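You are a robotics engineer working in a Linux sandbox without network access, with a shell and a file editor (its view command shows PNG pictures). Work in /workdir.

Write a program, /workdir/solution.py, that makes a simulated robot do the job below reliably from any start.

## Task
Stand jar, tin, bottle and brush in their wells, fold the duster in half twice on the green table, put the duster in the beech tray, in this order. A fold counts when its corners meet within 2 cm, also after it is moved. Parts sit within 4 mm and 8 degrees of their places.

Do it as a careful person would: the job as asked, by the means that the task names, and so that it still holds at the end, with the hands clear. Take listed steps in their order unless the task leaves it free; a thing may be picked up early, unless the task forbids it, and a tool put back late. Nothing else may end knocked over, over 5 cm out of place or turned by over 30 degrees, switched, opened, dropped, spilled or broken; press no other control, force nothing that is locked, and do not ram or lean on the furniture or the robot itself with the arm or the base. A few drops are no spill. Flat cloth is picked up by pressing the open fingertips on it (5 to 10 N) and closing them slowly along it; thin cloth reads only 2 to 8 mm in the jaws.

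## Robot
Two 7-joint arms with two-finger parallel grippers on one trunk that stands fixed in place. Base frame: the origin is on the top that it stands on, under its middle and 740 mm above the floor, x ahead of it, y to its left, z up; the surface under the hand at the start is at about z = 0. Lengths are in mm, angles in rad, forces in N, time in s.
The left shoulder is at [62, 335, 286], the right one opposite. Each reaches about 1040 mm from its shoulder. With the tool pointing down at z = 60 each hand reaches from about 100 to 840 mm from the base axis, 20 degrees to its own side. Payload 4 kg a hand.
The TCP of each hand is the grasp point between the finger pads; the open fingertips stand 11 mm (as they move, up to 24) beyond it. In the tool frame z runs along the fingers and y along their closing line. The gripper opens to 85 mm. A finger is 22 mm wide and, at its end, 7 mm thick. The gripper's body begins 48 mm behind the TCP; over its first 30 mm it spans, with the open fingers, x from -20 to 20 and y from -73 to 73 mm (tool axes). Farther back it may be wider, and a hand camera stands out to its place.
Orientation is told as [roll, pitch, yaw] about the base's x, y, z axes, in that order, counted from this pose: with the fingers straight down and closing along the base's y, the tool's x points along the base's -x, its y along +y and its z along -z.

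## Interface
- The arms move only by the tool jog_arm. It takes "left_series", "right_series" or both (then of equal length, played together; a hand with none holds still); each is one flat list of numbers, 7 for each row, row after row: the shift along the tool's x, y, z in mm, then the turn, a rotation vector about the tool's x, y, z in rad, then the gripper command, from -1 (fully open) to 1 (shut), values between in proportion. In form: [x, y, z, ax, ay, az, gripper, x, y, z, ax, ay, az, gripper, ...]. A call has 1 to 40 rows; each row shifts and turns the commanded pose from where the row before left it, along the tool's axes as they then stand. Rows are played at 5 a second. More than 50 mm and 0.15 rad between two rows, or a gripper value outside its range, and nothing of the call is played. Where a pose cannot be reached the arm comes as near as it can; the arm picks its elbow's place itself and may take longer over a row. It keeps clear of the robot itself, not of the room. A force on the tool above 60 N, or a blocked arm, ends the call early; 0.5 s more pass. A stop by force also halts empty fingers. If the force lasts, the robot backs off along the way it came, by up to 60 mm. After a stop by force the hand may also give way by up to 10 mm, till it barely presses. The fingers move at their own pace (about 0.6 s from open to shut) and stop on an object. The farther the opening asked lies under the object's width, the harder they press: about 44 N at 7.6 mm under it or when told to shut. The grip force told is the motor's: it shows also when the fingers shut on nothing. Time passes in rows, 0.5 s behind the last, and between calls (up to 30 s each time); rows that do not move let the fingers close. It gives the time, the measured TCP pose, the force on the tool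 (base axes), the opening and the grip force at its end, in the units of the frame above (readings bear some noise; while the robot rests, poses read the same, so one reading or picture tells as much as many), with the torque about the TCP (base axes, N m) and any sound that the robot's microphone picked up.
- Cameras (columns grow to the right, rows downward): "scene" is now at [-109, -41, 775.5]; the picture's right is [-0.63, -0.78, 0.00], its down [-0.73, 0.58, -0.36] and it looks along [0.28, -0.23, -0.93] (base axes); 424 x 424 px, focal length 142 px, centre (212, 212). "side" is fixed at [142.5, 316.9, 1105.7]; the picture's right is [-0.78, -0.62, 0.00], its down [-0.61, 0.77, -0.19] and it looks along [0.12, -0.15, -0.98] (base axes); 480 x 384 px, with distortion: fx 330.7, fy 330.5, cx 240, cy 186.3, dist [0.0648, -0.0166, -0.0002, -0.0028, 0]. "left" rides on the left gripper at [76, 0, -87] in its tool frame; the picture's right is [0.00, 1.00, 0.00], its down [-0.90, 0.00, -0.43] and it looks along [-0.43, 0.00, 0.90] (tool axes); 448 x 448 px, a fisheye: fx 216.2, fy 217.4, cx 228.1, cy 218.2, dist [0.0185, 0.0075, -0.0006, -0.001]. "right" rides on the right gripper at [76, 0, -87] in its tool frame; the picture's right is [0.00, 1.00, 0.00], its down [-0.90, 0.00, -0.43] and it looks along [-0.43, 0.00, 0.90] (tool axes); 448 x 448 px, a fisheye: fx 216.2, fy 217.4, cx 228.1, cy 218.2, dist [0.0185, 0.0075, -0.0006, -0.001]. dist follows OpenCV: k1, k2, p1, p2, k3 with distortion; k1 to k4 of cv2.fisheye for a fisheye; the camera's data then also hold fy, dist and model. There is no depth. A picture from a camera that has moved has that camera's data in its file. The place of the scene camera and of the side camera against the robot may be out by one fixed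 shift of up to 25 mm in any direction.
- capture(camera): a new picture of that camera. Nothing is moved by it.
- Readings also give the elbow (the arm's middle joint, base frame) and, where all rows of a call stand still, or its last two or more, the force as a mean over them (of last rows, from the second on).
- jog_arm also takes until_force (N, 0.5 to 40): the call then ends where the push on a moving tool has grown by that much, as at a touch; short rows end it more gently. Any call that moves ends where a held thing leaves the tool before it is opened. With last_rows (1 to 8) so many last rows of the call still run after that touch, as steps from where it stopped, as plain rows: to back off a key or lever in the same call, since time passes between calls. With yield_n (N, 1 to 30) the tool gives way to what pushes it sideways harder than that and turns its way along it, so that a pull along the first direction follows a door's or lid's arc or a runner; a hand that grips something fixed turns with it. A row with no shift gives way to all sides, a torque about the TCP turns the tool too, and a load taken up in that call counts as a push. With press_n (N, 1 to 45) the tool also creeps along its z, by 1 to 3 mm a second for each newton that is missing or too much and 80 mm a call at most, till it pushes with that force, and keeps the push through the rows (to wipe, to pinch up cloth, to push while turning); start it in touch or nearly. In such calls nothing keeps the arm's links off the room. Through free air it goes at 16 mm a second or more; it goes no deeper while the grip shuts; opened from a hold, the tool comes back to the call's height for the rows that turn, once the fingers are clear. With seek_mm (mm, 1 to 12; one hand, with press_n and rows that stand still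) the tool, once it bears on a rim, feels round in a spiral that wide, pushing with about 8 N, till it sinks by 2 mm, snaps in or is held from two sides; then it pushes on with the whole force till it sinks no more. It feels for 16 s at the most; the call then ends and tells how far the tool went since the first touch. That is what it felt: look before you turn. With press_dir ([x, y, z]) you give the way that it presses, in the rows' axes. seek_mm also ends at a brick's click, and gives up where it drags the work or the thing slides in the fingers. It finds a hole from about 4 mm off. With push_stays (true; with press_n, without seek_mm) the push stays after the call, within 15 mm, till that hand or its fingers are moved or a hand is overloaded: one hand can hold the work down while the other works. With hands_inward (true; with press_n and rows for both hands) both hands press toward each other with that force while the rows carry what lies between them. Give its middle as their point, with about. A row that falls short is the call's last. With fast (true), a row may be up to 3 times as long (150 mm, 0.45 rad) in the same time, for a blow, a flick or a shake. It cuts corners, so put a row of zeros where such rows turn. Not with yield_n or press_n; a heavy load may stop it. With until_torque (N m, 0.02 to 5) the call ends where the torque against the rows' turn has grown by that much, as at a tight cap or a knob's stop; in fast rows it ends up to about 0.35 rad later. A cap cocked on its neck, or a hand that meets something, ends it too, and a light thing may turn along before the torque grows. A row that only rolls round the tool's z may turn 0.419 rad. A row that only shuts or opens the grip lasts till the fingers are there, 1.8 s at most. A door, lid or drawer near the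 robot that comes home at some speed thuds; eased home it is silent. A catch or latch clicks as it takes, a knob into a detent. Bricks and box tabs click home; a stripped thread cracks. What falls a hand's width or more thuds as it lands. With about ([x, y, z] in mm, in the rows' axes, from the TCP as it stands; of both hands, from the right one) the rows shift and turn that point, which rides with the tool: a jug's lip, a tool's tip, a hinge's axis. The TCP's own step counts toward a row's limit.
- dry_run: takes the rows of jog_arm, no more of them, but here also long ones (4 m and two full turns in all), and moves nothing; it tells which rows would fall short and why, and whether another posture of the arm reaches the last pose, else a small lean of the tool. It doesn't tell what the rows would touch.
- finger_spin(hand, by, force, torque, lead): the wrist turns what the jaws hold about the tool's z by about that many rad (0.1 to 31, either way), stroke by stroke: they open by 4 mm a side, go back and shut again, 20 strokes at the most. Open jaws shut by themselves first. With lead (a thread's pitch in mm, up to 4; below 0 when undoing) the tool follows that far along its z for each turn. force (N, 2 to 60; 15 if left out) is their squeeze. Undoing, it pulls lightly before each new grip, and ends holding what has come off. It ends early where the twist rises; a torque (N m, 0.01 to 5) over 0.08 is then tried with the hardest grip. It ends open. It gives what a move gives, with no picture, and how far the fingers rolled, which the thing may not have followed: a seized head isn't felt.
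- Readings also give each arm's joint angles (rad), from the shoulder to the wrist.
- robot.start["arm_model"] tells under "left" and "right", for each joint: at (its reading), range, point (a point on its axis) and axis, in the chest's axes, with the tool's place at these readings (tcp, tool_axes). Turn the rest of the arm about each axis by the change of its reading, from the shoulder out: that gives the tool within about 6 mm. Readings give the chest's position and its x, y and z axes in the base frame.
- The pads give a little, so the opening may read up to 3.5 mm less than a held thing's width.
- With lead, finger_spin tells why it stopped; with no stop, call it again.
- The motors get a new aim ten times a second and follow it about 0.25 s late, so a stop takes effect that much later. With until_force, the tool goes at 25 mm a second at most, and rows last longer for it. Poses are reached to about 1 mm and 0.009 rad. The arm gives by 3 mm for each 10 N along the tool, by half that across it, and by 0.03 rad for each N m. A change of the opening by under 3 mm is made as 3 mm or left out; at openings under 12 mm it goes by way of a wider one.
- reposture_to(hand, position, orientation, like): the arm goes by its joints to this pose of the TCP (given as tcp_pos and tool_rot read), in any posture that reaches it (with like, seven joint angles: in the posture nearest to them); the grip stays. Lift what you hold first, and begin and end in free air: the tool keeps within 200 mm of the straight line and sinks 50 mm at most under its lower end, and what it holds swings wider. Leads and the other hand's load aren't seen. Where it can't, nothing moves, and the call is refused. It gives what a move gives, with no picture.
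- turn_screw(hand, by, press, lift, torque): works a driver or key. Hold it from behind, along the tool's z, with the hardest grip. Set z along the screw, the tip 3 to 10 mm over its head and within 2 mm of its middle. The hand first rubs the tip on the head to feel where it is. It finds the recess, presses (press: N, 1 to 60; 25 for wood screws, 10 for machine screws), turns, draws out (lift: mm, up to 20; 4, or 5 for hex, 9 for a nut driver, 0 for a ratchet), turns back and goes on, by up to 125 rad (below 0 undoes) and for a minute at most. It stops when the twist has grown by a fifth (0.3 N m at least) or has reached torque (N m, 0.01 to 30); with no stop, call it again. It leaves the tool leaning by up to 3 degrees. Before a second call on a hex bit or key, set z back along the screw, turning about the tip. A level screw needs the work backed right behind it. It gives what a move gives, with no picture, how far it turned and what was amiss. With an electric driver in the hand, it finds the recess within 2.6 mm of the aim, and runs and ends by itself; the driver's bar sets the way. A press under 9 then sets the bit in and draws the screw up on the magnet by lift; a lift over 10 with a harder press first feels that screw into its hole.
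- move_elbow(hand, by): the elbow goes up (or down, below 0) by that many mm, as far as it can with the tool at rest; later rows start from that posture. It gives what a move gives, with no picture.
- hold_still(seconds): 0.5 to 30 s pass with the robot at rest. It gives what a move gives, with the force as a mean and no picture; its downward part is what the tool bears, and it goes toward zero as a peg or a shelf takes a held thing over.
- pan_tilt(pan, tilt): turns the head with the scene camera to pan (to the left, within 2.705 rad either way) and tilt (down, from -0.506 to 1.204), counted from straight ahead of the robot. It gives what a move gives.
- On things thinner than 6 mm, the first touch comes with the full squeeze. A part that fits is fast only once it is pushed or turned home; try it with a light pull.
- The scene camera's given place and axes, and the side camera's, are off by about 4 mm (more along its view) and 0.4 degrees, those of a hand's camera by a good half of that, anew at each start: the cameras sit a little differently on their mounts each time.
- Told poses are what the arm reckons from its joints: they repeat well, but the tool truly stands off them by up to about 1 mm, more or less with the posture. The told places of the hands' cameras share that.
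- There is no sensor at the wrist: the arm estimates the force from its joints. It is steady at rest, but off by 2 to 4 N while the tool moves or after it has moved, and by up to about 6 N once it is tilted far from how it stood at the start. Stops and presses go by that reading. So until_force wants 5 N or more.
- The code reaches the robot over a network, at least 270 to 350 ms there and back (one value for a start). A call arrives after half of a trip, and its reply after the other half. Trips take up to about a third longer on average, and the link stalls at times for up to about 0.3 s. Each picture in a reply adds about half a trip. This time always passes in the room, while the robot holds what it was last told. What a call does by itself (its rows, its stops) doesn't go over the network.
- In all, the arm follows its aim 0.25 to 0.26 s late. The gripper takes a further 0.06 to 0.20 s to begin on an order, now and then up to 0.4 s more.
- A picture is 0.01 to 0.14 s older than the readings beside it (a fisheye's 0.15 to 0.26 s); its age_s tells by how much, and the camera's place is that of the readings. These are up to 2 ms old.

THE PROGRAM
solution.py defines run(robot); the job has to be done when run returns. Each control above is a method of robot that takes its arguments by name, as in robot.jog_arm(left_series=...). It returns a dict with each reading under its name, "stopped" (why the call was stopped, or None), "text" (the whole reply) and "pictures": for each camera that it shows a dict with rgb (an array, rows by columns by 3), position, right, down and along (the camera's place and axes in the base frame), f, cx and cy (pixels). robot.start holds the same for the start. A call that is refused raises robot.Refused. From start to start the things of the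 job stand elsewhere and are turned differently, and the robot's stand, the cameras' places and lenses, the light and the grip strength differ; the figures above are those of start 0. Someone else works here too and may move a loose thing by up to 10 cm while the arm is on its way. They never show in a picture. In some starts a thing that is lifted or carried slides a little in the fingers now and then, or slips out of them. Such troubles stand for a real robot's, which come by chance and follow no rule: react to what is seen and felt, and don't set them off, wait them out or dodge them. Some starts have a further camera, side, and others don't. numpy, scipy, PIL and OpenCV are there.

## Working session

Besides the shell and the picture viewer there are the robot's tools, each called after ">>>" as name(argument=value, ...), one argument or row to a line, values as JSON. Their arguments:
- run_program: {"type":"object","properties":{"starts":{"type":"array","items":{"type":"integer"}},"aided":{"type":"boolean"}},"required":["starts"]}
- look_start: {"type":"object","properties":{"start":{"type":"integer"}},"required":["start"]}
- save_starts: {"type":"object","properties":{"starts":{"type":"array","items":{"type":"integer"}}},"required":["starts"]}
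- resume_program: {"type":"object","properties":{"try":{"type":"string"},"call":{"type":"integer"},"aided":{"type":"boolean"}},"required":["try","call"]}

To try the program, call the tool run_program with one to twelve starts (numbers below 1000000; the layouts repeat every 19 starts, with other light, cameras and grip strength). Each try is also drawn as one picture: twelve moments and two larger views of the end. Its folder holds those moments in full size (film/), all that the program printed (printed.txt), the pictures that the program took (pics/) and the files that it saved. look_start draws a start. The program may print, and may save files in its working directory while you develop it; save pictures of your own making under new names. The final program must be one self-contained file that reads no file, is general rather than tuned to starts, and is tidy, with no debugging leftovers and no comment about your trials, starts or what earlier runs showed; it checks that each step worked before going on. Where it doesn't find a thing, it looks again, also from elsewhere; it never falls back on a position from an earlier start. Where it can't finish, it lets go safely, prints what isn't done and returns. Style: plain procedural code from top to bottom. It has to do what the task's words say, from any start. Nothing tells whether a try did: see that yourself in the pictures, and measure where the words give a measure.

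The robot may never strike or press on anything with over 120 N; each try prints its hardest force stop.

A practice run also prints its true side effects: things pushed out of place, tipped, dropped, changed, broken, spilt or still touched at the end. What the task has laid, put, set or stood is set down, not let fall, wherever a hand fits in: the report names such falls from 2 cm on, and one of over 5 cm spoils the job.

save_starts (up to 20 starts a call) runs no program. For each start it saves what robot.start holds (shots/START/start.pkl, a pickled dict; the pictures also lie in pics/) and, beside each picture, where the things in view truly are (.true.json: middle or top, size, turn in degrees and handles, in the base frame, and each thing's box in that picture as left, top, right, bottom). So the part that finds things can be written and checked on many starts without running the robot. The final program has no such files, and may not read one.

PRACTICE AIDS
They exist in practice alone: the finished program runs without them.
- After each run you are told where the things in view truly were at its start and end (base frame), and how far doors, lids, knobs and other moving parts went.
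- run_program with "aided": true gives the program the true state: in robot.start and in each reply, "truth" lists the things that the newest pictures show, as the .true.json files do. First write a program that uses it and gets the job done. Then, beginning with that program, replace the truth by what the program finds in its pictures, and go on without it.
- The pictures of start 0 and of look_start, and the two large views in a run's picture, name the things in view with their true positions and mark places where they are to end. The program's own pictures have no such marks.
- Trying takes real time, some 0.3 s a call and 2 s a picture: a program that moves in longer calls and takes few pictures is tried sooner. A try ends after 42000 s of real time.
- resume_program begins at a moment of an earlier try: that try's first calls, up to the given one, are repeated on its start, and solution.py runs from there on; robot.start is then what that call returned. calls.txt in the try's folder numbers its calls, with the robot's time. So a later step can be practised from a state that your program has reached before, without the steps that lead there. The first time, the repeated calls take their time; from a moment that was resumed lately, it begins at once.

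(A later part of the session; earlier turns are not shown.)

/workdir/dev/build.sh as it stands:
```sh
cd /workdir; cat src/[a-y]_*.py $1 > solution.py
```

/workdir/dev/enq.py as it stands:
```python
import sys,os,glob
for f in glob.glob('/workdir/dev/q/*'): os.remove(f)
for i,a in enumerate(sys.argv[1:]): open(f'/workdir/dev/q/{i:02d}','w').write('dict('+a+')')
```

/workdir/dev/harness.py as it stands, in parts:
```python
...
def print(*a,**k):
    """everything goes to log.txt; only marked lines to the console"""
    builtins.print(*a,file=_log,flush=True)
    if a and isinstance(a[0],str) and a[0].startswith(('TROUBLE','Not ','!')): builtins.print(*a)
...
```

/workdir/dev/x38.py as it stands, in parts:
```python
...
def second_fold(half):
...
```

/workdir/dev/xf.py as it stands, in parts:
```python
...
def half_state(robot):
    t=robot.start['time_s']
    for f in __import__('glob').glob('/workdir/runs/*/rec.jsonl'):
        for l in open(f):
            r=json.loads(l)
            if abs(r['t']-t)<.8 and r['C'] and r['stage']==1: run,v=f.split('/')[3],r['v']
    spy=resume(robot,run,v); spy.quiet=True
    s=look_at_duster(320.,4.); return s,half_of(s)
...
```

>>> resume_program(
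  try="069_start0",
  call=181,
  aided=true,
)

```text
start 0: the program crashed; ended at 579 s after 9 calls; force stops 0; side effects: flannel is still touched; picture: runs/085_start0/film.png
truly, at the start (base frame, mm): oak holder middle [177.0, 73.0, 14.0], turned -39.0 degrees; beeswax jar middle [340.0, -3.0, 27.0], turned 108.0 degrees; polish tin middle [149.0, -131.0, 43.0], turned -45.0 degrees; oil bottle middle [254.0, -228.0, 15.0], turned -135.0 degrees; stubby brush middle [270.0, -52.0, 53.0], turned 97.0 degrees; duster middle [434.0, 460.0, 25.0], its own corners [[389.0, 485.0, 1.0], [495.0, 543.0, 7.0], [527.0, 482.0, 1.0], [379.0, 440.0, 1.0]], 17% lying open; green table top [88.0, 138.0, 0.0], turned 45.0 degrees; beech tray top [647.0, 341.0, 4.0], turned 63.0 degrees; beech tray middle [647.0, 341.0, 13.0], turned 63.0 degrees; polish board middle [230.0, -117.0, 4.0], turned 45.0 degrees
truly, at the end (base frame, mm): oak holder middle [176.0, 73.0, 14.0], turned -39.0 degrees; beeswax jar middle [122.0, 118.0, 35.0], turned 83.0 degrees; polish tin middle [167.0, 81.0, 43.0], turned 6.0 degrees; oil bottle middle [203.0, 52.0, 50.0], turned 73.0 degrees; stubby brush middle [237.0, 24.0, 53.0], turned 117.0 degrees; duster middle [348.0, 184.0, 7.0], its own corners [[456.0, 54.0, 1.0], [358.0, 346.0, 13.0], [371.0, 349.0, 8.0], [454.0, 62.0, 12.0]], 46% lying open; green table top [88.0, 138.0, 0.0], turned 45.0 degrees; beech tray top [647.0, 341.0, 4.0], turned 63.0 degrees; beech tray middle [647.0, 341.0, 13.0], turned 63.0 degrees; polish board middle [230.0, -117.0, 4.0], turned 45.0 degrees
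! variant {'bite': -3}
! cost 0.35999121005385515 [array([0.43, 0.13, 0.  ]), array([0., 0., 0.])]
Traceback (most recent call last):
  File "solution.py", line 2321, in run
    V=arm['V']=variant(); s,half=half_state(robot); second_fold(half)
                                                    ~~~~~~~~~~~^^^^^^
  File "solution.py", line 2313, in second_fold
    pinch(plan["take"],plan["opening"],plan['depth']); carry({h:(p[0][:1],p[1][:1]) for h,p in plan["paths"].items()},25)
    ~~~~~^^^^^^^^^^^^^^^^^^^^^^^^^^^^^^^^^^^^^^^^^^^^
  File "solution.py", line 1674, in pinch
    raise Trouble(f"the {hand} hand has not caught the duster")
<run_path>.Trouble: the left hand has not caught the duster
```

>>> resume_program(
  try="069_start0",
  call=181,
  aided=true,
)

```text
start 0: the program ran to its end; ended at 578 s after 11 calls; force stops 0; side effects: flannel is still touched; picture: runs/086_start0/film.png
truly, at the start (base frame, mm): oak holder middle [177.0, 73.0, 14.0], turned -39.0 degrees; beeswax jar middle [340.0, -3.0, 27.0], turned 108.0 degrees; polish tin middle [149.0, -131.0, 43.0], turned -45.0 degrees; oil bottle middle [254.0, -228.0, 15.0], turned -135.0 degrees; stubby brush middle [270.0, -52.0, 53.0], turned 97.0 degrees; duster middle [434.0, 460.0, 25.0], its own corners [[389.0, 485.0, 1.0], [495.0, 543.0, 7.0], [527.0, 482.0, 1.0], [379.0, 440.0, 1.0]], 17% lying open; green table top [88.0, 138.0, 0.0], turned 45.0 degrees; beech tray top [647.0, 341.0, 4.0], turned 63.0 degrees; beech tray middle [647.0, 341.0, 13.0], turned 63.0 degrees; polish board middle [230.0, -117.0, 4.0], turned 45.0 degrees
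truly, at the end (base frame, mm): oak holder middle [176.0, 73.0, 14.0], turned -39.0 degrees; beeswax jar middle [122.0, 118.0, 35.0], turned 83.0 degrees; polish tin middle [167.0, 81.0, 43.0], turned 6.0 degrees; oil bottle middle [203.0, 52.0, 50.0], turned 73.0 degrees; stubby brush middle [237.0, 24.0, 53.0], turned 117.0 degrees; duster middle [333.0, 177.0, 111.0], its own corners [[386.0, 169.0, 11.0], [274.0, 180.0, 1.0], [401.0, 206.0, 35.0], [440.0, 191.0, 68.0]], 11% lying open; green table top [88.0, 138.0, 0.0], turned 45.0 degrees; beech tray top [647.0, 341.0, 4.0], turned 63.0 degrees; beech tray middle [647.0, 341.0, 13.0], turned 63.0 degrees; polish board middle [230.0, -117.0, 4.0], turned 45.0 degrees
! variant {'phase': 7, 'bite': 3}
! cost 0.4754446375373344 [array([0.44, 0.11, 0.  ]), array([0., 0., 0.])]
! top z196 (-19,-24,z10) (17,81,z1) (13,-48,z35) (-11,-83,z68) [2.1, 2.7]
```

>>> resume_program(
  try="069_start0",
  call=181,
  aided=true,
)

```text
start 0: the program ran to its end; ended at 577 s after 11 calls; force stops 0; side effects: flannel is still touched; picture: runs/087_start0/film.png
truly, at the start (base frame, mm): oak holder middle [177.0, 73.0, 14.0], turned -39.0 degrees; beeswax jar middle [340.0, -3.0, 27.0], turned 108.0 degrees; polish tin middle [149.0, -131.0, 43.0], turned -45.0 degrees; oil bottle middle [254.0, -228.0, 15.0], turned -135.0 degrees; stubby brush middle [270.0, -52.0, 53.0], turned 97.0 degrees; duster middle [434.0, 460.0, 25.0], its own corners [[389.0, 485.0, 1.0], [495.0, 543.0, 7.0], [527.0, 482.0, 1.0], [379.0, 440.0, 1.0]], 17% lying open; green table top [88.0, 138.0, 0.0], turned 45.0 degrees; beech tray top [647.0, 341.0, 4.0], turned 63.0 degrees; beech tray middle [647.0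, 341.0, 13.0], turned 63.0 degrees; polish board middle [230.0, -117.0, 4.0], turned 45.0 degrees
truly, at the end (base frame, mm): oak holder middle [176.0, 73.0, 14.0], turned -39.0 degrees; beeswax jar middle [122.0, 118.0, 35.0], turned 83.0 degrees; polish tin middle [167.0, 81.0, 43.0], turned 6.0 degrees; oil bottle middle [203.0, 52.0, 50.0], turned 73.0 degrees; stubby brush middle [237.0, 24.0, 53.0], turned 117.0 degrees; duster middle [356.0, 187.0, 131.0], its own corners [[423.0, 212.0, 51.0], [401.0, 220.0, 57.0], [415.0, 222.0, 54.0], [428.0, 179.0, 63.0]], 8% lying open; green table top [88.0, 138.0, 0.0], turned 45.0 degrees; beech tray top [647.0, 341.0, 4.0], turned 63.0 degrees; beech tray middle [647.0, 341.0, 13.0], turned 63.0 degrees; polish board middle [230.0, -117.0, 4.0], turned 45.0 degrees
! variant {'lam': 0.2, 'bite': 3}
! cost 1.515877988916781 [array([0.19, 0.06, 0.  ]), array([0., 0., 0.])]
! top z197 (-3,73,z51) (-18,54,z57) (-15,67,z54) (28,69,z63) [4.5, 2.7]
```

>>> resume_program(
  try="069_start0",
  call=181,
  aided=true,
)

```text
start 0: the program ran to its end; ended at 578 s after 11 calls; force stops 0; side effects: flannel is still touched; picture: runs/088_start0/film.png
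truly, at the start (base frame, mm): oak holder middle [177.0, 73.0, 14.0], turned -39.0 degrees; beeswax jar middle [340.0, -3.0, 27.0], turned 108.0 degrees; polish tin middle [149.0, -131.0, 43.0], turned -45.0 degrees; oil bottle middle [254.0, -228.0, 15.0], turned -135.0 degrees; stubby brush middle [270.0, -52.0, 53.0], turned 97.0 degrees; duster middle [434.0, 460.0, 25.0], its own corners [[389.0, 485.0, 1.0], [495.0, 543.0, 7.0], [527.0, 482.0, 1.0], [379.0, 440.0, 1.0]], 17% lying open; green table top [88.0, 138.0, 0.0], turned 45.0 degrees; beech tray top [647.0, 341.0, 4.0], turned 63.0 degrees; beech tray middle [647.0, 341.0, 13.0], turned 63.0 degrees; polish board middle [230.0, -117.0, 4.0], turned 45.0 degrees
truly, at the end (base frame, mm): oak holder middle [176.0, 73.0, 14.0], turned -39.0 degrees; beeswax jar middle [122.0, 118.0, 35.0], turned 83.0 degrees; polish tin middle [167.0, 81.0, 43.0], turned 6.0 degrees; oil bottle middle [203.0, 52.0, 50.0], turned 73.0 degrees; stubby brush middle [237.0, 24.0, 53.0], turned 117.0 degrees; duster middle [355.0, 185.0, 120.0], its own corners [[396.0, 195.0, 20.0], [384.0, 211.0, 28.0], [442.0, 225.0, 66.0], [432.0, 180.0, 56.0]], 8% lying open; green table top [88.0, 138.0, 0.0], turned 45.0 degrees; beech tray top [647.0, 341.0, 4.0], turned 63.0 degrees; beech tray middle [647.0, 341.0, 13.0], turned 63.0 degrees; polish board middle [230.0, -117.0, 4.0], turned 45.0 degrees
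! variant {'lam': 0.6, 'bite': 3, 'width': 50, 'phase': -4}
! cost 0.4357975270851087 [array([0.57, 0.19, 0.  ]), array([0., 0., 0.])]
! top z192 (-9,-41,z20) (9,-35,z27) (8,-94,z66) (-33,-71,z56) [2.1, 4.8]
```

```bash
cd /workdir; python3 - <<'EOF'
s=open('dev/x38.py').read()
s=s.replace("""s,half=half_state(robot); second_fold(half)""","""s,half=half_state(robot)
    try: second_fold(half)
    except Trouble as t: print('!',t)""")
open('dev/x38.py','w').write(s)
EOF
sh dev/build.sh "dev/harness.py dev/xf.py dev/x38.py"; python3 dev/enq.py "bite=8,lam=.3,phase=7" "bite=8,lam=.3,phase=-4" "bite=13,lam=.3" "bite=8,lam=.3,width=70" "bite=8,lam=.3,width=70,phase=7"
```

```text
(no output)
```

>>> resume_program(
  try="069_start0",
  call=181,
  aided=true,
)

```text
start 0: the program ran to its end; ended at 572 s after 11 calls; force stops 0; side effects: flannel is still touched; picture: runs/089_start0/film.png
truly, at the start (base frame, mm): oak holder middle [177.0, 73.0, 14.0], turned -39.0 degrees; beeswax jar middle [340.0, -3.0, 27.0], turned 108.0 degrees; polish tin middle [149.0, -131.0, 43.0], turned -45.0 degrees; oil bottle middle [254.0, -228.0, 15.0], turned -135.0 degrees; stubby brush middle [270.0, -52.0, 53.0], turned 97.0 degrees; duster middle [434.0, 460.0, 25.0], its own corners [[389.0, 485.0, 1.0], [495.0, 543.0, 7.0], [527.0, 482.0, 1.0], [379.0, 440.0, 1.0]], 17% lying open; green table top [88.0, 138.0, 0.0], turned 45.0 degrees; beech tray top [647.0, 341.0, 4.0], turned 63.0 degrees; beech tray middle [647.0, 341.0, 13.0], turned 63.0 degrees; polish board middle [230.0, -117.0, 4.0], turned 45.0 degrees
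truly, at the end (base frame, mm): oak holder middle [176.0, 73.0, 14.0], turned -39.0 degrees; beeswax jar middle [122.0, 118.0, 35.0], turned 83.0 degrees; polish tin middle [167.0, 81.0, 43.0], turned 6.0 degrees; oil bottle middle [203.0, 52.0, 50.0], turned 73.0 degrees; stubby brush middle [237.0, 24.0, 53.0], turned 117.0 degrees; duster middle [337.0, 178.0, 113.0], its own corners [[340.0, 142.0, 1.0], [303.0, 186.0, 2.0], [427.0, 208.0, 56.0], [427.0, 180.0, 57.0]], 11% lying open; green table top [88.0, 138.0, 0.0], turned 45.0 degrees; beech tray top [647.0, 341.0, 4.0], turned 63.0 degrees; beech tray middle [647.0, 341.0, 13.0], turned 63.0 degrees; polish board middle [230.0, -117.0, 4.0], turned 45.0 degrees
! variant {'bite': 8, 'lam': 0.3, 'phase': 7}
! cost 1.0415048563109364 [array([0.29, 0.07, 0.  ]), array([0., 0., 0.])]
! top z197 (-36,24,z1) (14,51,z3) (6,-76,z56) (-20,-70,z57) [2.1, 2.4]
```

>>> resume_program(
  try="069_start0",
  call=181,
  aided=true,
)

```text
start 0: the program ran to its end; ended at 577 s after 11 calls; force stops 0; side effects: flannel is still touched; picture: runs/090_start0/film.png
truly, at the start (base frame, mm): oak holder middle [177.0, 73.0, 14.0], turned -39.0 degrees; beeswax jar middle [340.0, -3.0, 27.0], turned 108.0 degrees; polish tin middle [149.0, -131.0, 43.0], turned -45.0 degrees; oil bottle middle [254.0, -228.0, 15.0], turned -135.0 degrees; stubby brush middle [270.0, -52.0, 53.0], turned 97.0 degrees; duster middle [434.0, 460.0, 25.0], its own corners [[389.0, 485.0, 1.0], [495.0, 543.0, 7.0], [527.0, 482.0, 1.0], [379.0, 440.0, 1.0]], 17% lying open; green table top [88.0, 138.0, 0.0], turned 45.0 degrees; beech tray top [647.0, 341.0, 4.0], turned 63.0 degrees; beech tray middle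 [647.0, 341.0, 13.0], turned 63.0 degrees; polish board middle [230.0, -117.0, 4.0], turned 45.0 degrees
truly, at the end (base frame, mm): oak holder middle [176.0, 73.0, 14.0], turned -39.0 degrees; beeswax jar middle [122.0, 118.0, 35.0], turned 83.0 degrees; polish tin middle [167.0, 81.0, 43.0], turned 6.0 degrees; oil bottle middle [203.0, 52.0, 50.0], turned 73.0 degrees; stubby brush middle [237.0, 24.0, 53.0], turned 117.0 degrees; duster middle [356.0, 188.0, 127.0], its own corners [[423.0, 216.0, 49.0], [402.0, 228.0, 54.0], [420.0, 231.0, 55.0], [430.0, 189.0, 58.0]], 8% lying open; green table top [88.0, 138.0, 0.0], turned 45.0 degrees; beech tray top [647.0, 341.0, 4.0], turned 63.0 degrees; beech tray middle [647.0, 341.0, 13.0], turned 63.0 degrees; polish board middle [230.0, -117.0, 4.0], turned 45.0 degrees
! variant {'bite': 8, 'lam': 0.3, 'phase': -4}
! cost 0.9325768351849565 [array([0.28, 0.1 , 0.  ]), array([0., 0., 0.])]
! top z195 (-5,76,z49) (-21,59,z53) (-17,78,z54) (23,74,z58) [3.6, 2.4]
```

>>> resume_program(
  try="069_start0",
  call=181,
  aided=true,
)

```text
start 0: the program ran to its end; ended at 578 s after 11 calls; force stops 0; side effects: flannel is still touched; picture: runs/091_start0/film.png
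truly, at the start (base frame, mm): oak holder middle [177.0, 73.0, 14.0], turned -39.0 degrees; beeswax jar middle [340.0, -3.0, 27.0], turned 108.0 degrees; polish tin middle [149.0, -131.0, 43.0], turned -45.0 degrees; oil bottle middle [254.0, -228.0, 15.0], turned -135.0 degrees; stubby brush middle [270.0, -52.0, 53.0], turned 97.0 degrees; duster middle [434.0, 460.0, 25.0], its own corners [[389.0, 485.0, 1.0], [495.0, 543.0, 7.0], [527.0, 482.0, 1.0], [379.0, 440.0, 1.0]], 17% lying open; green table top [88.0, 138.0, 0.0], turned 45.0 degrees; beech tray top [647.0, 341.0, 4.0], turned 63.0 degrees; beech tray middle [647.0, 341.0, 13.0], turned 63.0 degrees; polish board middle [230.0, -117.0, 4.0], turned 45.0 degrees
truly, at the end (base frame, mm): oak holder middle [176.0, 73.0, 14.0], turned -39.0 degrees; beeswax jar middle [122.0, 118.0, 35.0], turned 83.0 degrees; polish tin middle [167.0, 81.0, 43.0], turned 6.0 degrees; oil bottle middle [203.0, 52.0, 50.0], turned 73.0 degrees; stubby brush middle [237.0, 24.0, 53.0], turned 117.0 degrees; duster middle [356.0, 187.0, 130.0], its own corners [[422.0, 211.0, 47.0], [395.0, 216.0, 51.0], [417.0, 220.0, 57.0], [426.0, 186.0, 59.0]], 9% lying open; green table top [88.0, 138.0, 0.0], turned 45.0 degrees; beech tray top [647.0, 341.0, 4.0], turned 63.0 degrees; beech tray middle [647.0, 341.0, 13.0], turned 63.0 degrees; polish board middle [230.0, -117.0, 4.0], turned 45.0 degrees
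! variant {'bite': 13, 'lam': 0.3}
! cost 1.2769534752865017 [array([0.29, 0.09, 0.  ]), array([0., 0., 0.])]
! top z195 (-3,75,z47) (-16,51,z51) (-13,73,z56) (22,72,z60) [2.7, 2.7]
```

>>> resume_program(
  try="069_start0",
  call=181,
  aided=true,
)

```text
start 0: the program ran to its end; ended at 586 s after 12 calls; force stops 0; side effects: flannel is still touched; picture: runs/092_start0/film.png
truly, at the start (base frame, mm): oak holder middle [177.0, 73.0, 14.0], turned -39.0 degrees; beeswax jar middle [340.0, -3.0, 27.0], turned 108.0 degrees; polish tin middle [149.0, -131.0, 43.0], turned -45.0 degrees; oil bottle middle [254.0, -228.0, 15.0], turned -135.0 degrees; stubby brush middle [270.0, -52.0, 53.0], turned 97.0 degrees; duster middle [434.0, 460.0, 25.0], its own corners [[389.0, 485.0, 1.0], [495.0, 543.0, 7.0], [527.0, 482.0, 1.0], [379.0, 440.0, 1.0]], 17% lying open; green table top [88.0, 138.0, 0.0], turned 45.0 degrees; beech tray top [647.0, 341.0, 4.0], turned 63.0 degrees; beech tray middle [647.0, 341.0, 13.0], turned 63.0 degrees; polish board middle [230.0, -117.0, 4.0], turned 45.0 degrees
truly, at the end (base frame, mm): oak holder middle [176.0, 73.0, 14.0], turned -39.0 degrees; beeswax jar middle [122.0, 118.0, 35.0], turned 83.0 degrees; polish tin middle [167.0, 81.0, 43.0], turned 6.0 degrees; oil bottle middle [203.0, 52.0, 50.0], turned 73.0 degrees; stubby brush middle [237.0, 24.0, 53.0], turned 117.0 degrees; duster middle [360.0, 186.0, 129.0], its own corners [[438.0, 223.0, 59.0], [391.0, 212.0, 48.0], [417.0, 218.0, 59.0], [448.0, 180.0, 68.0]], 8% lying open; green table top [88.0, 138.0, 0.0], turned 45.0 degrees; beech tray top [647.0, 341.0, 4.0], turned 63.0 degrees; beech tray middle [647.0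, 341.0, 13.0], turned 63.0 degrees; polish board middle [230.0, -117.0, 4.0], turned 45.0 degrees
! variant {'bite': 8, 'lam': 0.3, 'width': 70}
! cost 0.9593186240829458 [array([0.29, 0.09, 0.  ]), array([0., 0., 0.])]
! top z185 (-11,92,z59) (-14,43,z47) (-14,71,z59) (27,92,z68) [3.9, 3.3]
```

>>> resume_program(
  try="069_start0",
  call=181,
  aided=true,
)

```text
start 0: the program ran to its end; ended at 575 s after 11 calls; force stops 0; side effects: flannel is still touched; picture: runs/093_start0/film.png
truly, at the start (base frame, mm): oak holder middle [177.0, 73.0, 14.0], turned -39.0 degrees; beeswax jar middle [340.0, -3.0, 27.0], turned 108.0 degrees; polish tin middle [149.0, -131.0, 43.0], turned -45.0 degrees; oil bottle middle [254.0, -228.0, 15.0], turned -135.0 degrees; stubby brush middle [270.0, -52.0, 53.0], turned 97.0 degrees; duster middle [434.0, 460.0, 25.0], its own corners [[389.0, 485.0, 1.0], [495.0, 543.0, 7.0], [527.0, 482.0, 1.0], [379.0, 440.0, 1.0]], 17% lying open; green table top [88.0, 138.0, 0.0], turned 45.0 degrees; beech tray top [647.0, 341.0, 4.0], turned 63.0 degrees; beech tray middle [647.0, 341.0, 13.0], turned 63.0 degrees; polish board middle [230.0, -117.0, 4.0], turned 45.0 degrees
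truly, at the end (base frame, mm): oak holder middle [176.0, 73.0, 14.0], turned -39.0 degrees; beeswax jar middle [122.0, 118.0, 35.0], turned 83.0 degrees; polish tin middle [167.0, 81.0, 43.0], turned 6.0 degrees; oil bottle middle [203.0, 52.0, 50.0], turned 73.0 degrees; stubby brush middle [237.0, 24.0, 53.0], turned 117.0 degrees; duster middle [357.0, 182.0, 133.0], its own corners [[430.0, 204.0, 61.0], [391.0, 204.0, 45.0], [420.0, 218.0, 58.0], [440.0, 178.0, 71.0]], 7% lying open; green table top [88.0, 138.0, 0.0], turned 45.0 degrees; beech tray top [647.0, 341.0, 4.0], turned 63.0 degrees; beech tray middle [647.0, 341.0, 13.0], turned 63.0 degrees; polish board middle [230.0, -117.0, 4.0], turned 45.0 degrees
! variant {'bite': 8, 'lam': 0.3, 'width': 70, 'phase': 7}
! cost 1.0382238018364207 [array([0.29, 0.07, 0.  ]), array([0., 0., 0.])]
! top z185 (5,-79,z61) (16,-42,z46) (22,-72,z59) (-22,-82,z71) [7.2, 3.6]
```

```bash
cd /workdir; for r in 084 086 087 088 089 090 091 092 093; do echo -n "$r "; grep -h "^lifted\|^pressed" runs/${r}_start0/log.txt | tr '\n' ' '; echo; done; echo; grep -v "^sight\|^   true" runs/069_start7/log.txt | cut -c1-190 | head -120
```

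```text
084 pressed {'left': -2.0, 'right': -2.0} [11.8, 8.9] lifted [3.9, 2.4] 
086 pressed {'left': -2.0, 'right': -2.0} [12.1, 8.7] lifted [2.1, 2.7] 
087 pressed {'left': -2.0, 'right': -2.0} [12.0, 9.3] lifted [4.5, 2.7] 
088 pressed {'left': -2.0, 'right': -2.0} [9.2, 8.8] lifted [2.1, 4.8] 
089 pressed {'left': -2.0, 'right': -2.0} [12.6, 10.5] lifted [2.1, 2.4] 
090 pressed {'left': -2.0, 'right': -2.0} [13.1, 9.8] lifted [3.6, 2.7] 
091 pressed {'left': -2.0, 'right': -2.0} [12.9, 9.3] lifted [2.7, 2.7] 
092 pressed {'left': -2.0, 'right': -2.0} [12.2, 8.1] lifted [3.9, 3.3] 
093 pressed {'left': -2.0, 'right': -2.0} [9.8, 7.6] lifted [7.2, 3.6] 

holder 1.89 [-0.3  3.   0.2]
holder 1.82 [-1.  -4.5  0. ]
mount right [-3.000e-01  2.400e+00  1.000e-01  1.070e+02  1.286e+02]
top jar 0.89 0.7 [307.4 179.7  27. ] [0. 0. 1.]
plan jar right 0.0 True [-0. -0.  0.]
near jar 0.94 1.39 [ 0.1 -1.1  0. ]
held jar 45.4 29.5
over jar 1.54 [ 0.2  0.8 28. ]
down 8.4 [-0.9, -2.0, 2.0]
holder 1.8 [-0.8 -0.5  0.4]
well jar 1.32 [-3.7 -0.5  0. ]
top tin 0.91 1.24 [388.3 -51.2  19. ] [ 1.   -0.03  0.  ]
plan tin right 0.21 None [ 0.8  -0.03  0.  ]
near tin 0.27 1.07 [ 4.5 -0.1  0. ]
held tin 37.8 29.5
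stood 1.3
top tin 0.93 1.92 [ 312.6 -170.3   34.5] [0. 0. 1.]
plan tin right 0.04 True [-0. -0.  0.]
near tin 0.89 1.5 [-0.3 -0.2  0. ]
held tin 37.8 29.6
over tin 1.47 [-0.3  0.5 28. ]
down 7.8 [-0.5, -0.3, 0.9]
holder 1.7 [0.1 0.  0.6]
well tin 1.64 [-0.4 -0.1  0. ]
top bottle 0.7 1.33 [264.2 -70.5  50. ] [0. 0. 1.]
plan bottle right 0.98 True [-0. -0.  0.]
near bottle 0.76 1.3 [-0.  -0.8  0. ]
held bottle 29.4 29.4
   [70] jog_arm t=189.4 ['heard: thud', 'stopped in row 6 (right hand): the held thing left the tool; the commanded pose is now the measured one']
Looking again: the right hand did not get there: stopped in row 6 (right hand): the held thing left the tool; the commanded pose is now the measured one.
   [71] jog_arm t=195.4 ['heard: thud']
holder 1.61 [ 1.8  7.  -0.5]
holder 1.69 [-2.5  2.1 -0. ]
mount left [  1.    1.3  -0.4 107.6 127.1]
Looking again: the bottle is not in view.
Looking again: the bottle is not in view.
Looking again: the bottle is not in view.
Looking again: the bottle is not in view.
Looking again: the bottle is not in view.
Looking again: the bottle is not in view.
Looking again: the bottle is not in view.
Looking again: the bottle is not in view.
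TROUBLE not all four things could be stood in their wells
! 
```

```bash
cd /workdir; cat src/e_survey.py
```

```text
# ---------------------------------------------------------------- the table and what stands on it

TABLE_SIZE, TABLE_BORDER = (1400.0, 800.0), 25.0
HOLDER_SIZE, HOLDER_TOP, WELL_FLOOR = (205.0, 68.0), 28.0, 8.0
BOARD_SIZE, BOARD_TOP = (210.0, 100.0), 8.0
TRAY_SIZE, TRAY_TOP, TRAY_FLOOR = (205.0, 205.0), 26.0, 4.0

# The four things from foot to top, as bands: (height at its start, at its end, radius at its start, at its end, colour).
BANDS = {"jar": [(0, 41, 23, 23, "pale"), (41, 54, 22, 22, "black")],
         "tin": [(0, 19, 19, 19, "yellow"), (19, 43, 19, 19, "pale"), (43, 60, 19, 19, "yellow"), (60, 69, 18, 18, "pale")],
         "bottle": [(0, 18, 15, 15, "amber"), (18, 46, 15, 15, "pale"), (46, 56, 15, 15, "amber"),
                    (56, 68, 15, 8, "amber"), (68, 84, 9, 9, "black")],
         "brush": [(0, 52, 11, 11, "red"), (52, 63, 9, 9, None), (63, 84, 9, 12, "pale"), (84, 90, 12, 10, "pale")]}
RADIUS = {name: bands[0][2] for name, bands in BANDS.items()}
HEIGHT = {name: bands[-1][1] for name, bands in BANDS.items()}
WELL_AT = {"jar": -69.9, "tin": -14.7, "bottle": 33.8, "brush": 77.2}


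def find_table(views, angles):
    """Fit the table's felt into the views."""
    length, width = np.array(TABLE_SIZE) - 2 * TABLE_BORDER
    points = grid((0, 0), 1300, 10)
    felt, wood = seen_from_above(views, points, "felt", "wood")
    score, middle, angle = best_match([felt - wood], points, lambda a, b: [inside(a, b, length, width, 10)], 790, angles)
    if score < 0.3:
        raise Trouble("the green table is not in view")
    scene["table"] = middle, angle, *TABLE_SIZE


def keep_box(name, match, size, height, least):
    score, middle, angle = match
    if score < least:
        raise Trouble(f"the {name} is not in view")
    scene["solids"][name] = (at_height(middle), angle, *size), height


def move_holder(middle, angle):
    """Note the holder's place, and that of the things in it."""
    filled = [name for name in BANDS if in_well(name)]
    scene["solids"]["holder"] = (at_height(middle), angle, *HOLDER_SIZE), HOLDER_TOP
    for name in filled:
        keep_item(name, well_of(name), UP)


def find_holder(views, middle, half):
    """Find the holder: a wooden bar with four dark wells, with felt round it."""
    def areas(along, beside):
        wells = sum(np.clip((RADIUS[name] - np.hypot(along - at, beside)) / 3 + 0.5, 0, 1) for name, at in WELL_AT.items())
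        top = inside(along, beside, *HOLDER_SIZE)
        return top - wells, wells, inside(along, beside, *np.add(HOLDER_SIZE, 30)) - top

    points = grid(middle, half, 3, HOLDER_TOP)
    felt, wood, dark = seen_from_above(views, points, "felt", "wood", "dark")
    filled = any(in_well(name) for name in BANDS)
    angles = scene["solids"]["holder"][0][1] + np.radians(np.arange(-40, 41, 4)) if filled else np.radians(np.arange(0, 360, 4))
    score, middle, angle = best_match([wood * (1 - dark), dark * (1 - felt), felt], points, areas, 130, angles)
    if score < (0.4 if filled else 0.5):
        raise Trouble("the holder is not in view")
    move_holder(middle, angle)


def find_board(views, middle, half):
    """Find the board: a pale top with a narrow wooden rim."""
    def areas(along, beside):
        top, whole = inside(along, beside, *np.subtract(BOARD_SIZE, 10)), inside(along, beside, *BOARD_SIZE)
        return top, whole - top, inside(along, beside, *np.add(BOARD_SIZE, 24)) - whole

    points = grid(middle, half, 3, BOARD_TOP)
    felt, wood, pale = seen_from_above(views, points, "felt", "wood", "pale")
    match = best_match([pale - felt, wood, felt], points, areas, 135, np.radians(np.arange(0, 180, 3)))
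    keep_box("board", match, BOARD_SIZE, BOARD_TOP, 0.4)


def find_tray(views, middle, half):
    """Find the tray: a square of light wood with felt, the duster or the table's border round it."""
    def areas(along, beside):
        whole = inside(along, beside, *TRAY_SIZE)
        return whole, inside(along, beside, *np.add(TRAY_SIZE, 24)) - whole

    points = grid(middle, half, 3, TRAY_TOP - 6)
    felt, wood, pale, dark, blue = seen_from_above(views, points, "felt", "wood", "pale", "dark", "blue")
    depth = -box_distance(points, scene["table"])
    maps = np.minimum(wood + pale, 1) * (1 - dark) - felt, np.where(depth < TABLE_BORDER + 10, 0.7, np.minimum(felt + blue, 1))
    match = best_match(maps, points, areas, 165, np.radians(np.arange(0, 90, 2)), depth > 70)
    keep_box("tray", match, TRAY_SIZE, TRAY_TOP, 0.55)


def largest_part(mask):
    labels, count = ndimage.label(mask)
    return labels == 1 + np.argmax(np.bincount(labels.ravel(), minlength=count + 2)[1:])


def find_duster(views, middle, half):
    """Find the box that holds the duster: the largest blue patch on the table."""
    points = grid(middle, half, 5, 15)
    blue = (seen_from_above(views, points, "blue")[0] > 0.5) & (box_distance(points, scene["table"]) < 0)
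    blue = largest_part(ndimage.binary_closing(blue & (feet_gap(points) > 5), iterations=3))
    if blue.sum() < 200:
        raise Trouble("the duster is not in view")
    centre, size, degrees = cv2.minAreaRect(points[blue][:, :2].astype(np.float32))
    scene["solids"]["duster"] = (at_height(centre), math.radians(degrees), *size), 80.0


def well_of(name):
    middle, angle = scene["solids"]["holder"][0][:2]
    return at_height(middle + heading(angle) * WELL_AT[name], WELL_FLOOR)


def fit_holder(view, reach=8.0, rise=False):
    """Fit the holder's rim and its empty wells to a close view. Gives the contrast, the middle of its top and its angle."""
    box = scene["solids"]["holder"][0]
    edges = [circle_edges(at_height(well_of(name), HOLDER_TOP), UP, RADIUS[name] + 1) for name in BANDS if not in_well(name)]
    middle = at_height(box[0], HOLDER_TOP)
    contrast, shift, angle = snap(view, np.concatenate(edges + [box_edges(box, HOLDER_TOP)]), middle, reach, reach / 130, rise)
    return contrast, middle + shift, box[1] + angle


def ground(points, margin=0.0):
    """The height of what a thing would rest on at these points, leaving the wells aside."""
    under = [box_distance(points, scene["solids"][name][0]) < margin for name in ("holder", "board", "tray")]
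    return np.select(under, [HOLDER_TOP, BOARD_TOP, TRAY_FLOOR], 0.0)


def lying_foot(name, middles, axis):
    """The middle of the thing's foot when it lies along the axis with its middle over these points."""
    under = [ground(middles + axis * s * HEIGHT[name]) for s in (-0.35, 0, 0.35)]
    return at_height(middles, np.maximum(under[1], (under[0] + under[2]) / 2) + RADIUS[name]) - axis * HEIGHT[name] / 2


def in_well(name):
    return name in scene and scene[name][1][2] > 0.9 and norm((scene[name][0] - well_of(name))[:2]) < 7


def keep_item(name, foot, axis):
    """Note where a thing stands or lies: the middle of its foot, and the way to its top."""
    scene[name] = foot, axis
    width, lying = 2 * RADIUS[name], axis[2] < 0.5
    box = foot + axis * HEIGHT[name] / 2, angle_of(axis), HEIGHT[name] if lying else width, width
    scene["solids"][name] = box, foot[2] + (RADIUS[name] if lying else HEIGHT[name])


def item_scores(name, views, feet, axis):
    """How well (0 to 1) the views show the thing's colours on it and not beside it, were its foot at these places."""
    bands = [band for band in BANDS[name] if band[4]]
    totals, weights = ({band[4]: 0.0 for band in bands} for _ in range(2))
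    top, top_radius = feet + axis * HEIGHT[name], bands[-1][3]
    for view in views:
        way = view["position"] - (feet + top) / 2
        along = unit(way) @ axis
        toward = unit(unit(way) - axis * along[:, None])
        side = np.cross(axis, toward)
        spokes = np.array([toward + side, toward * 1.4, toward - side]) / 1.4
        beyond = top + 7 * axis - toward * (top_radius + 5) * along[:, None]
        patches = [([top + spokes * top_radius * s for s in (-0.7, 0.7)],
                    [beyond, top + side * (top_radius + 6), top - side * (top_radius + 6)],
                    bands[-1][4], np.maximum(along, 0) ** 2)]
        for low, high, wide, narrow, colour in bands:
            on = [feet + axis * (low + (high - low) * s) + spokes * (wide + (narrow - wide) * s) for s in (0.25, 0.75)]
            off = [feet + axis * (low + high) / 2 + side * (wide + 6) * s for s in (-1, 1)] + [beyond] * (high == HEIGHT[name])
            patches.append((on, off, colour, (1 - along ** 2) * (high - low) / 20))
        for on, off, colour, size in patches:
            on = np.concatenate(on)
            pixels = project(view, on)
            weight = sample(view["free"], pixels) * size * (400 / norm(way)) ** 4
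            weight *= (on[..., 2] > HOLDER_TOP) | (box_distance(on, scene["solids"]["holder"][0]) > 0)
            spill = sample(view[colour], project(view, off)).mean(0)
            totals[colour] += np.sum(sample(view[colour], pixels) * weight, 0) * (1 - 0.6 * spill)
            weights[colour] += np.sum(weight, 0)
    return np.prod([totals[colour] / (weights[colour] + 0.2) + 0.01 for colour in totals], 0) ** (1 / len(totals))


def find_item(name, views, middle, half):
    """Find one of the four things, standing or lying."""
    points = grid(middle, half, 4).reshape(-1, 3)
    points = points[(box_distance(points, scene["table"]) < 10) & (feet_gap(points) > 15)]
    for other in BANDS:
        if other != name and other in scene:
            points = points[box_distance(points, scene["solids"][other][0]) > 0]
    feet = at_height(points, np.where(norm((points - well_of(name))[:, :2]) < 12, WELL_FLOOR, ground(points, 6.0)))
    scores = item_scores(name, views, feet, UP)
    best = scores.max(), feet[np.argmax(scores)], UP
    middles = feet + UP * RADIUS[name]
    likely = np.prod(seen_from_above(views, middles, *{band[4] for band in BANDS[name] if band[4]}, spread=7), 0)
    middles = middles[np.argsort(-likely)[:600]]
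    for axis in heading(np.radians(np.arange(0, 360, 10))):
        feet = lying_foot(name, middles, axis)
        scores = item_scores(name, views, feet, axis)
        if scores.max() > best[0]:
            best = scores.max(), feet[np.argmax(scores)], axis
    if best[0] < 0.3:
        raise Trouble(f"the {name} is not in view")
    keep_item(name, *best[1:])
    return best[0]


def fit_item(name, view, reach=8.0):
    """Fit the thing's outline and bands to a close view. Gives the contrast, its foot and its axis."""
    foot, axis = scene[name]
    heights, radii = np.array([[band[:2], band[2:4]] for band in BANDS[name]], float).transpose(1, 0, 2).reshape(2, -1)
    middle = foot + axis * HEIGHT[name] / 2
    edges = [circle_edges(foot + axis * z, axis, r) for z, r in sorted(set(zip(heights, radii)))]
    side = np.cross(axis, unit(middle - view["position"]))
    if norm(side) > 0.35:
        edges += [[(foot + axis * z + sign * unit(side) * np.interp(z, heights, radii), axis)
                   for z in np.arange(2, HEIGHT[name], 3)] for sign in (-1, 1)]
    edges = np.concatenate(edges)
    sight = edges[:, :1] + unit(view["position"] - edges[:, :1]) * np.arange(2, 100, 2)[:, None] - foot
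    hidden = norm(np.cross(sight, axis)) < np.interp(sight @ axis, heights, radii, left=0, right=0) - 0.3
    sunk = (edges[:, 0, 2] < HOLDER_TOP) & (box_distance(edges[:, 0], scene["solids"]["holder"][0]) < 0)
    contrast, shift, angle = snap(view, edges[~hidden.any(1) & ~sunk], middle, reach, 0.25 * (axis[2] < 0.5))
    axis = turn(UP * angle) @ axis
    return contrast, middle + shift - axis * HEIGHT[name] / 2, axis


def sweep_table():
    """Pictures of all of the table that the hands can reach."""
    views = []
    for hand in HANDS:
        outermost = to_polar(hand, scene["park"][hand])[0]
        for bearing in np.linspace(-SIDE[hand] * 0.9, min(1.3, abs(outermost)) * SIDE[hand], 3):
            pose = from_polar(hand, [bearing, 370, 400, -0.15, 0, 0])
            if box_distance(pose[0], scene["table"]) < 60:
                go(hand, pose, opening=85.0)
                views.append(capture(hand))
    return views


def survey():
    """Find everything on the table."""
    views = sweep_table()
    find_table(views, scene["table"][1] + np.radians(np.arange(-3, 3.1, 0.75)))
    middle = scene["table"][0]
    for find in (find_holder, find_board, find_tray, find_duster):
        find(views, middle, 750)
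    board = scene["solids"]["board"][0][0]
    for hand in HANDS[::-1]:
        views.append(look_at(board + UP * 30, 320, slant=0.55, side=angle_of(SHOULDER[hand] - board)))
    loose = [name for name in ("tin", "brush", "jar", "bottle") if not in_well(name)]
    for name in loose:
        scene.pop(name, None)
    for name in loose:
        find_item(name, views, middle, 750)
        scene[name, "views"] = views


def begin(robot):
    """Take in the state at the start and bring both arms to their parks."""
    arm.clear()
    scene.clear()
    arm["robot"], scene["solids"] = robot, {}
    note(robot.start)
    for hand in HANDS:
        arm[hand, "opening"], arm[hand, "load"], arm[hand, "missed"] = 85.0, NO_LOAD, []
    views = [make_view(picture, camera) for camera, picture in robot.start["pictures"].items() if camera != "side"]
    find_table(views, np.radians(np.arange(0, 180, 1.5)))
    choose_parks()
    for hand in sorted(HANDS, key=lambda h: -SIDE[h] * pose_of(h)[0][1]):
        reposture(hand, scene["park"][hand])
```

```bash
cd /workdir; grep -v "^sight\|^   true" runs/069_start12/log.txt | cut -c1-190 | sed -n '20,100p'; sed -n '64,76p' runs/069_start7/calls.txt | cut -c1-250; grep -i "slip\|fell\|drop" runs/069_start7/printed.txt | head; grep -c "left the tool" runs/*/log.txt | grep -v ":0"
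```

```text
near jar 0.74 1.3 [-2.7  0.4  0. ]
held jar 45.2 20.3
   [111] move_elbow t=355.3 ['right hand out of reach, approached as far as the arm can: row 1']
stood 2.7
top jar 0.91 0.57 [392.2 -97.8  27. ] [0. 0. 1.]
plan jar right 0.03 True [-0. -0.  0.]
near jar 0.94 1.45 [ 0.3 -0.1  0. ]
held jar 46.0 27.1
over jar 1.5 [-0.8  0.2 28. ]
down 8.3 [1.3, -0.3, 2.9]
holder 1.74 [-2.1  0.8 -1.3]
well jar 1.33 [ 0.2 -1.3  0. ]
holder 1.6 [-1.2 -4.4  8.1]
holder 1.63 [5.4 4.6 7.8]
mount left [ -3.7   0.    7.9 229.7 134.6]
top tin 0.66 0.94 [396.7  82.2  42.5] [0. 0. 1.]
plan tin left 0.33 True [-0. -0.  0.]
near tin 0.52 1.12 [-0.1 -0.5  0. ]
held tin 37.6 25.9
over tin 1.3 [-0.3  0.4 28. ]
down 8.4 [0.6, -1.7, 1.2]
holder 1.57 [-0.1 -0.3  0.5]
well tin 1.57 [0.2 1.  0. ]
top bottle 0.69 1.06 [322.7 -20.1  15. ] [-0.94 -0.34  0.  ]
plan bottle left 0.31 None [-0.75 -0.28  0.  ]
near bottle 0.9 0.94 [-0.5  0.8  0. ]
held bottle 29.6 23.2
stood 1.7
top bottle 0.73 1.17 [361.6 -45.2  42. ] [0. 0. 1.]
plan bottle right 0.32 True [-0. -0.  0.]
near bottle 0.86 1.24 [-0.3 -0.3  0. ]
held bottle 29.6 23.4
over bottle 1.41 [-1.1  2.3 28. ]
down 14.2 [0.1, 1.4, 1.0]
holder 1.59 [-0.6  1.   0.8]
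well bottle 1.26 [ 0.1 -0.1  0. ]
top brush 0.8 1.72 [360.8 298.7  45. ] [0. 0. 1.]
plan brush right 0.51 True [-0.2  0.   0. ]
near brush 0.95 1.21 [-0.7 -1.2  0. ]
held brush 22.0 27.2
over brush 1.01 [ 0.6 10.8 28. ]
holder 1.52 [-0.   0.2  0.2]
over brush 1.06 [-0.5 11.1 28. ]
holder 1.54 [-0.1 -0.1  0.5]
over brush 0.81 [-1.1  4.3 28. ]
holder 1.54 [ 0.  -0.1  0.3]
over brush 1.04 [-0.4 10.6 28. ]
Looking again: the brush does not go into its well.
top brush 0.53 0.55 [311.8 244.2  15. ] [ 0.96 -0.26  0.  ]
plan brush left 0.26 None [ 0.77 -0.21  0.  ]
near brush 0.31 0.66 [ -5.1 -13.2   0. ]
Looking again: the brush is not where it was.
top brush 0.52 0.57 [310.1 250.8  15. ] [ 0.69 -0.73  0.  ]
plan brush right 0.29 None [ 0.55 -0.58  0.  ]
near brush 0.4 0.5 [ 4.9 -5.   0. ]
held brush 14.0 0.1
Looking again: the brush is not in the fingers.
top brush 0.53 0.56 [312.3 238.5  15. ] [ 0.98 -0.18  0.  ]
plan brush left 0.26 None [ 0.79 -0.14  0.  ]
near brush 0.3 0.63 [-4.3 -4.4  0. ]
held brush 14.0 0.1
Looking again: the brush is not in the fingers.
top brush 0.52 0.49 [314.8 249.8  15. ] [ 0.85 -0.53  0.  ]
plan brush left 0.27 None [ 0.68 -0.43  0.  ]
near brush 0.47 0.72 [6.4 4.4 0. ]
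Looking again: the brush is not where it was.
top brush 0.52 0.53 [313.3 244.7  15. ] [ 0.95 -0.32  0.  ]
plan brush left 0.26 None [ 0.76 -0.26  0.  ]
near brush 0.41 0.67 [13.1 19.4  0. ]
Looking again: the brush is not where it was.
TROUBLE not all four things could be stood in their wells
! 
64 178.3 s jog_arm
65 178.7 s capture
66 181.3 s jog_arm
67 181.7 s capture
68 185.7 s jog_arm
69 187.6 s jog_arm
70 189.4 s jog_arm
71 195.4 s jog_arm
72 197.1 s jog_arm
73 198.6 s jog_arm
74 204.2 s jog_arm
75 205.8 s move_elbow
76 210.9 s jog_arm
runs/027_start20/log.txt:2
runs/027_start21/log.txt:4
runs/027_start36/log.txt:2
runs/031_start0/log.txt:4
runs/031_start1/log.txt:2
runs/031_start10/log.txt:3
runs/031_start17/log.txt:6
runs/031_start2/log.txt:2
runs/031_start3/log.txt:2
runs/031_start5/log.txt:3
runs/031_start7/log.txt:2
runs/035_start0/log.txt:2
runs/035_start1/log.txt:3
runs/035_start10/log.txt:1
runs/035_start2/log.txt:4
runs/035_start4/log.txt:2
runs/035_start5/log.txt:2
runs/042_start11/log.txt:1
runs/069_start1/log.txt:4
runs/069_start12/log.txt:2
runs/069_start14/log.txt:1
runs/069_start2/log.txt:6
runs/069_start3/log.txt:1
runs/069_start4/log.txt:1
runs/069_start6/log.txt:4
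runs/069_start7/log.txt:2
runs/069_start9/log.txt:2
runs/072_start0/log.txt:2
runs/077_start0/log.txt:1
```

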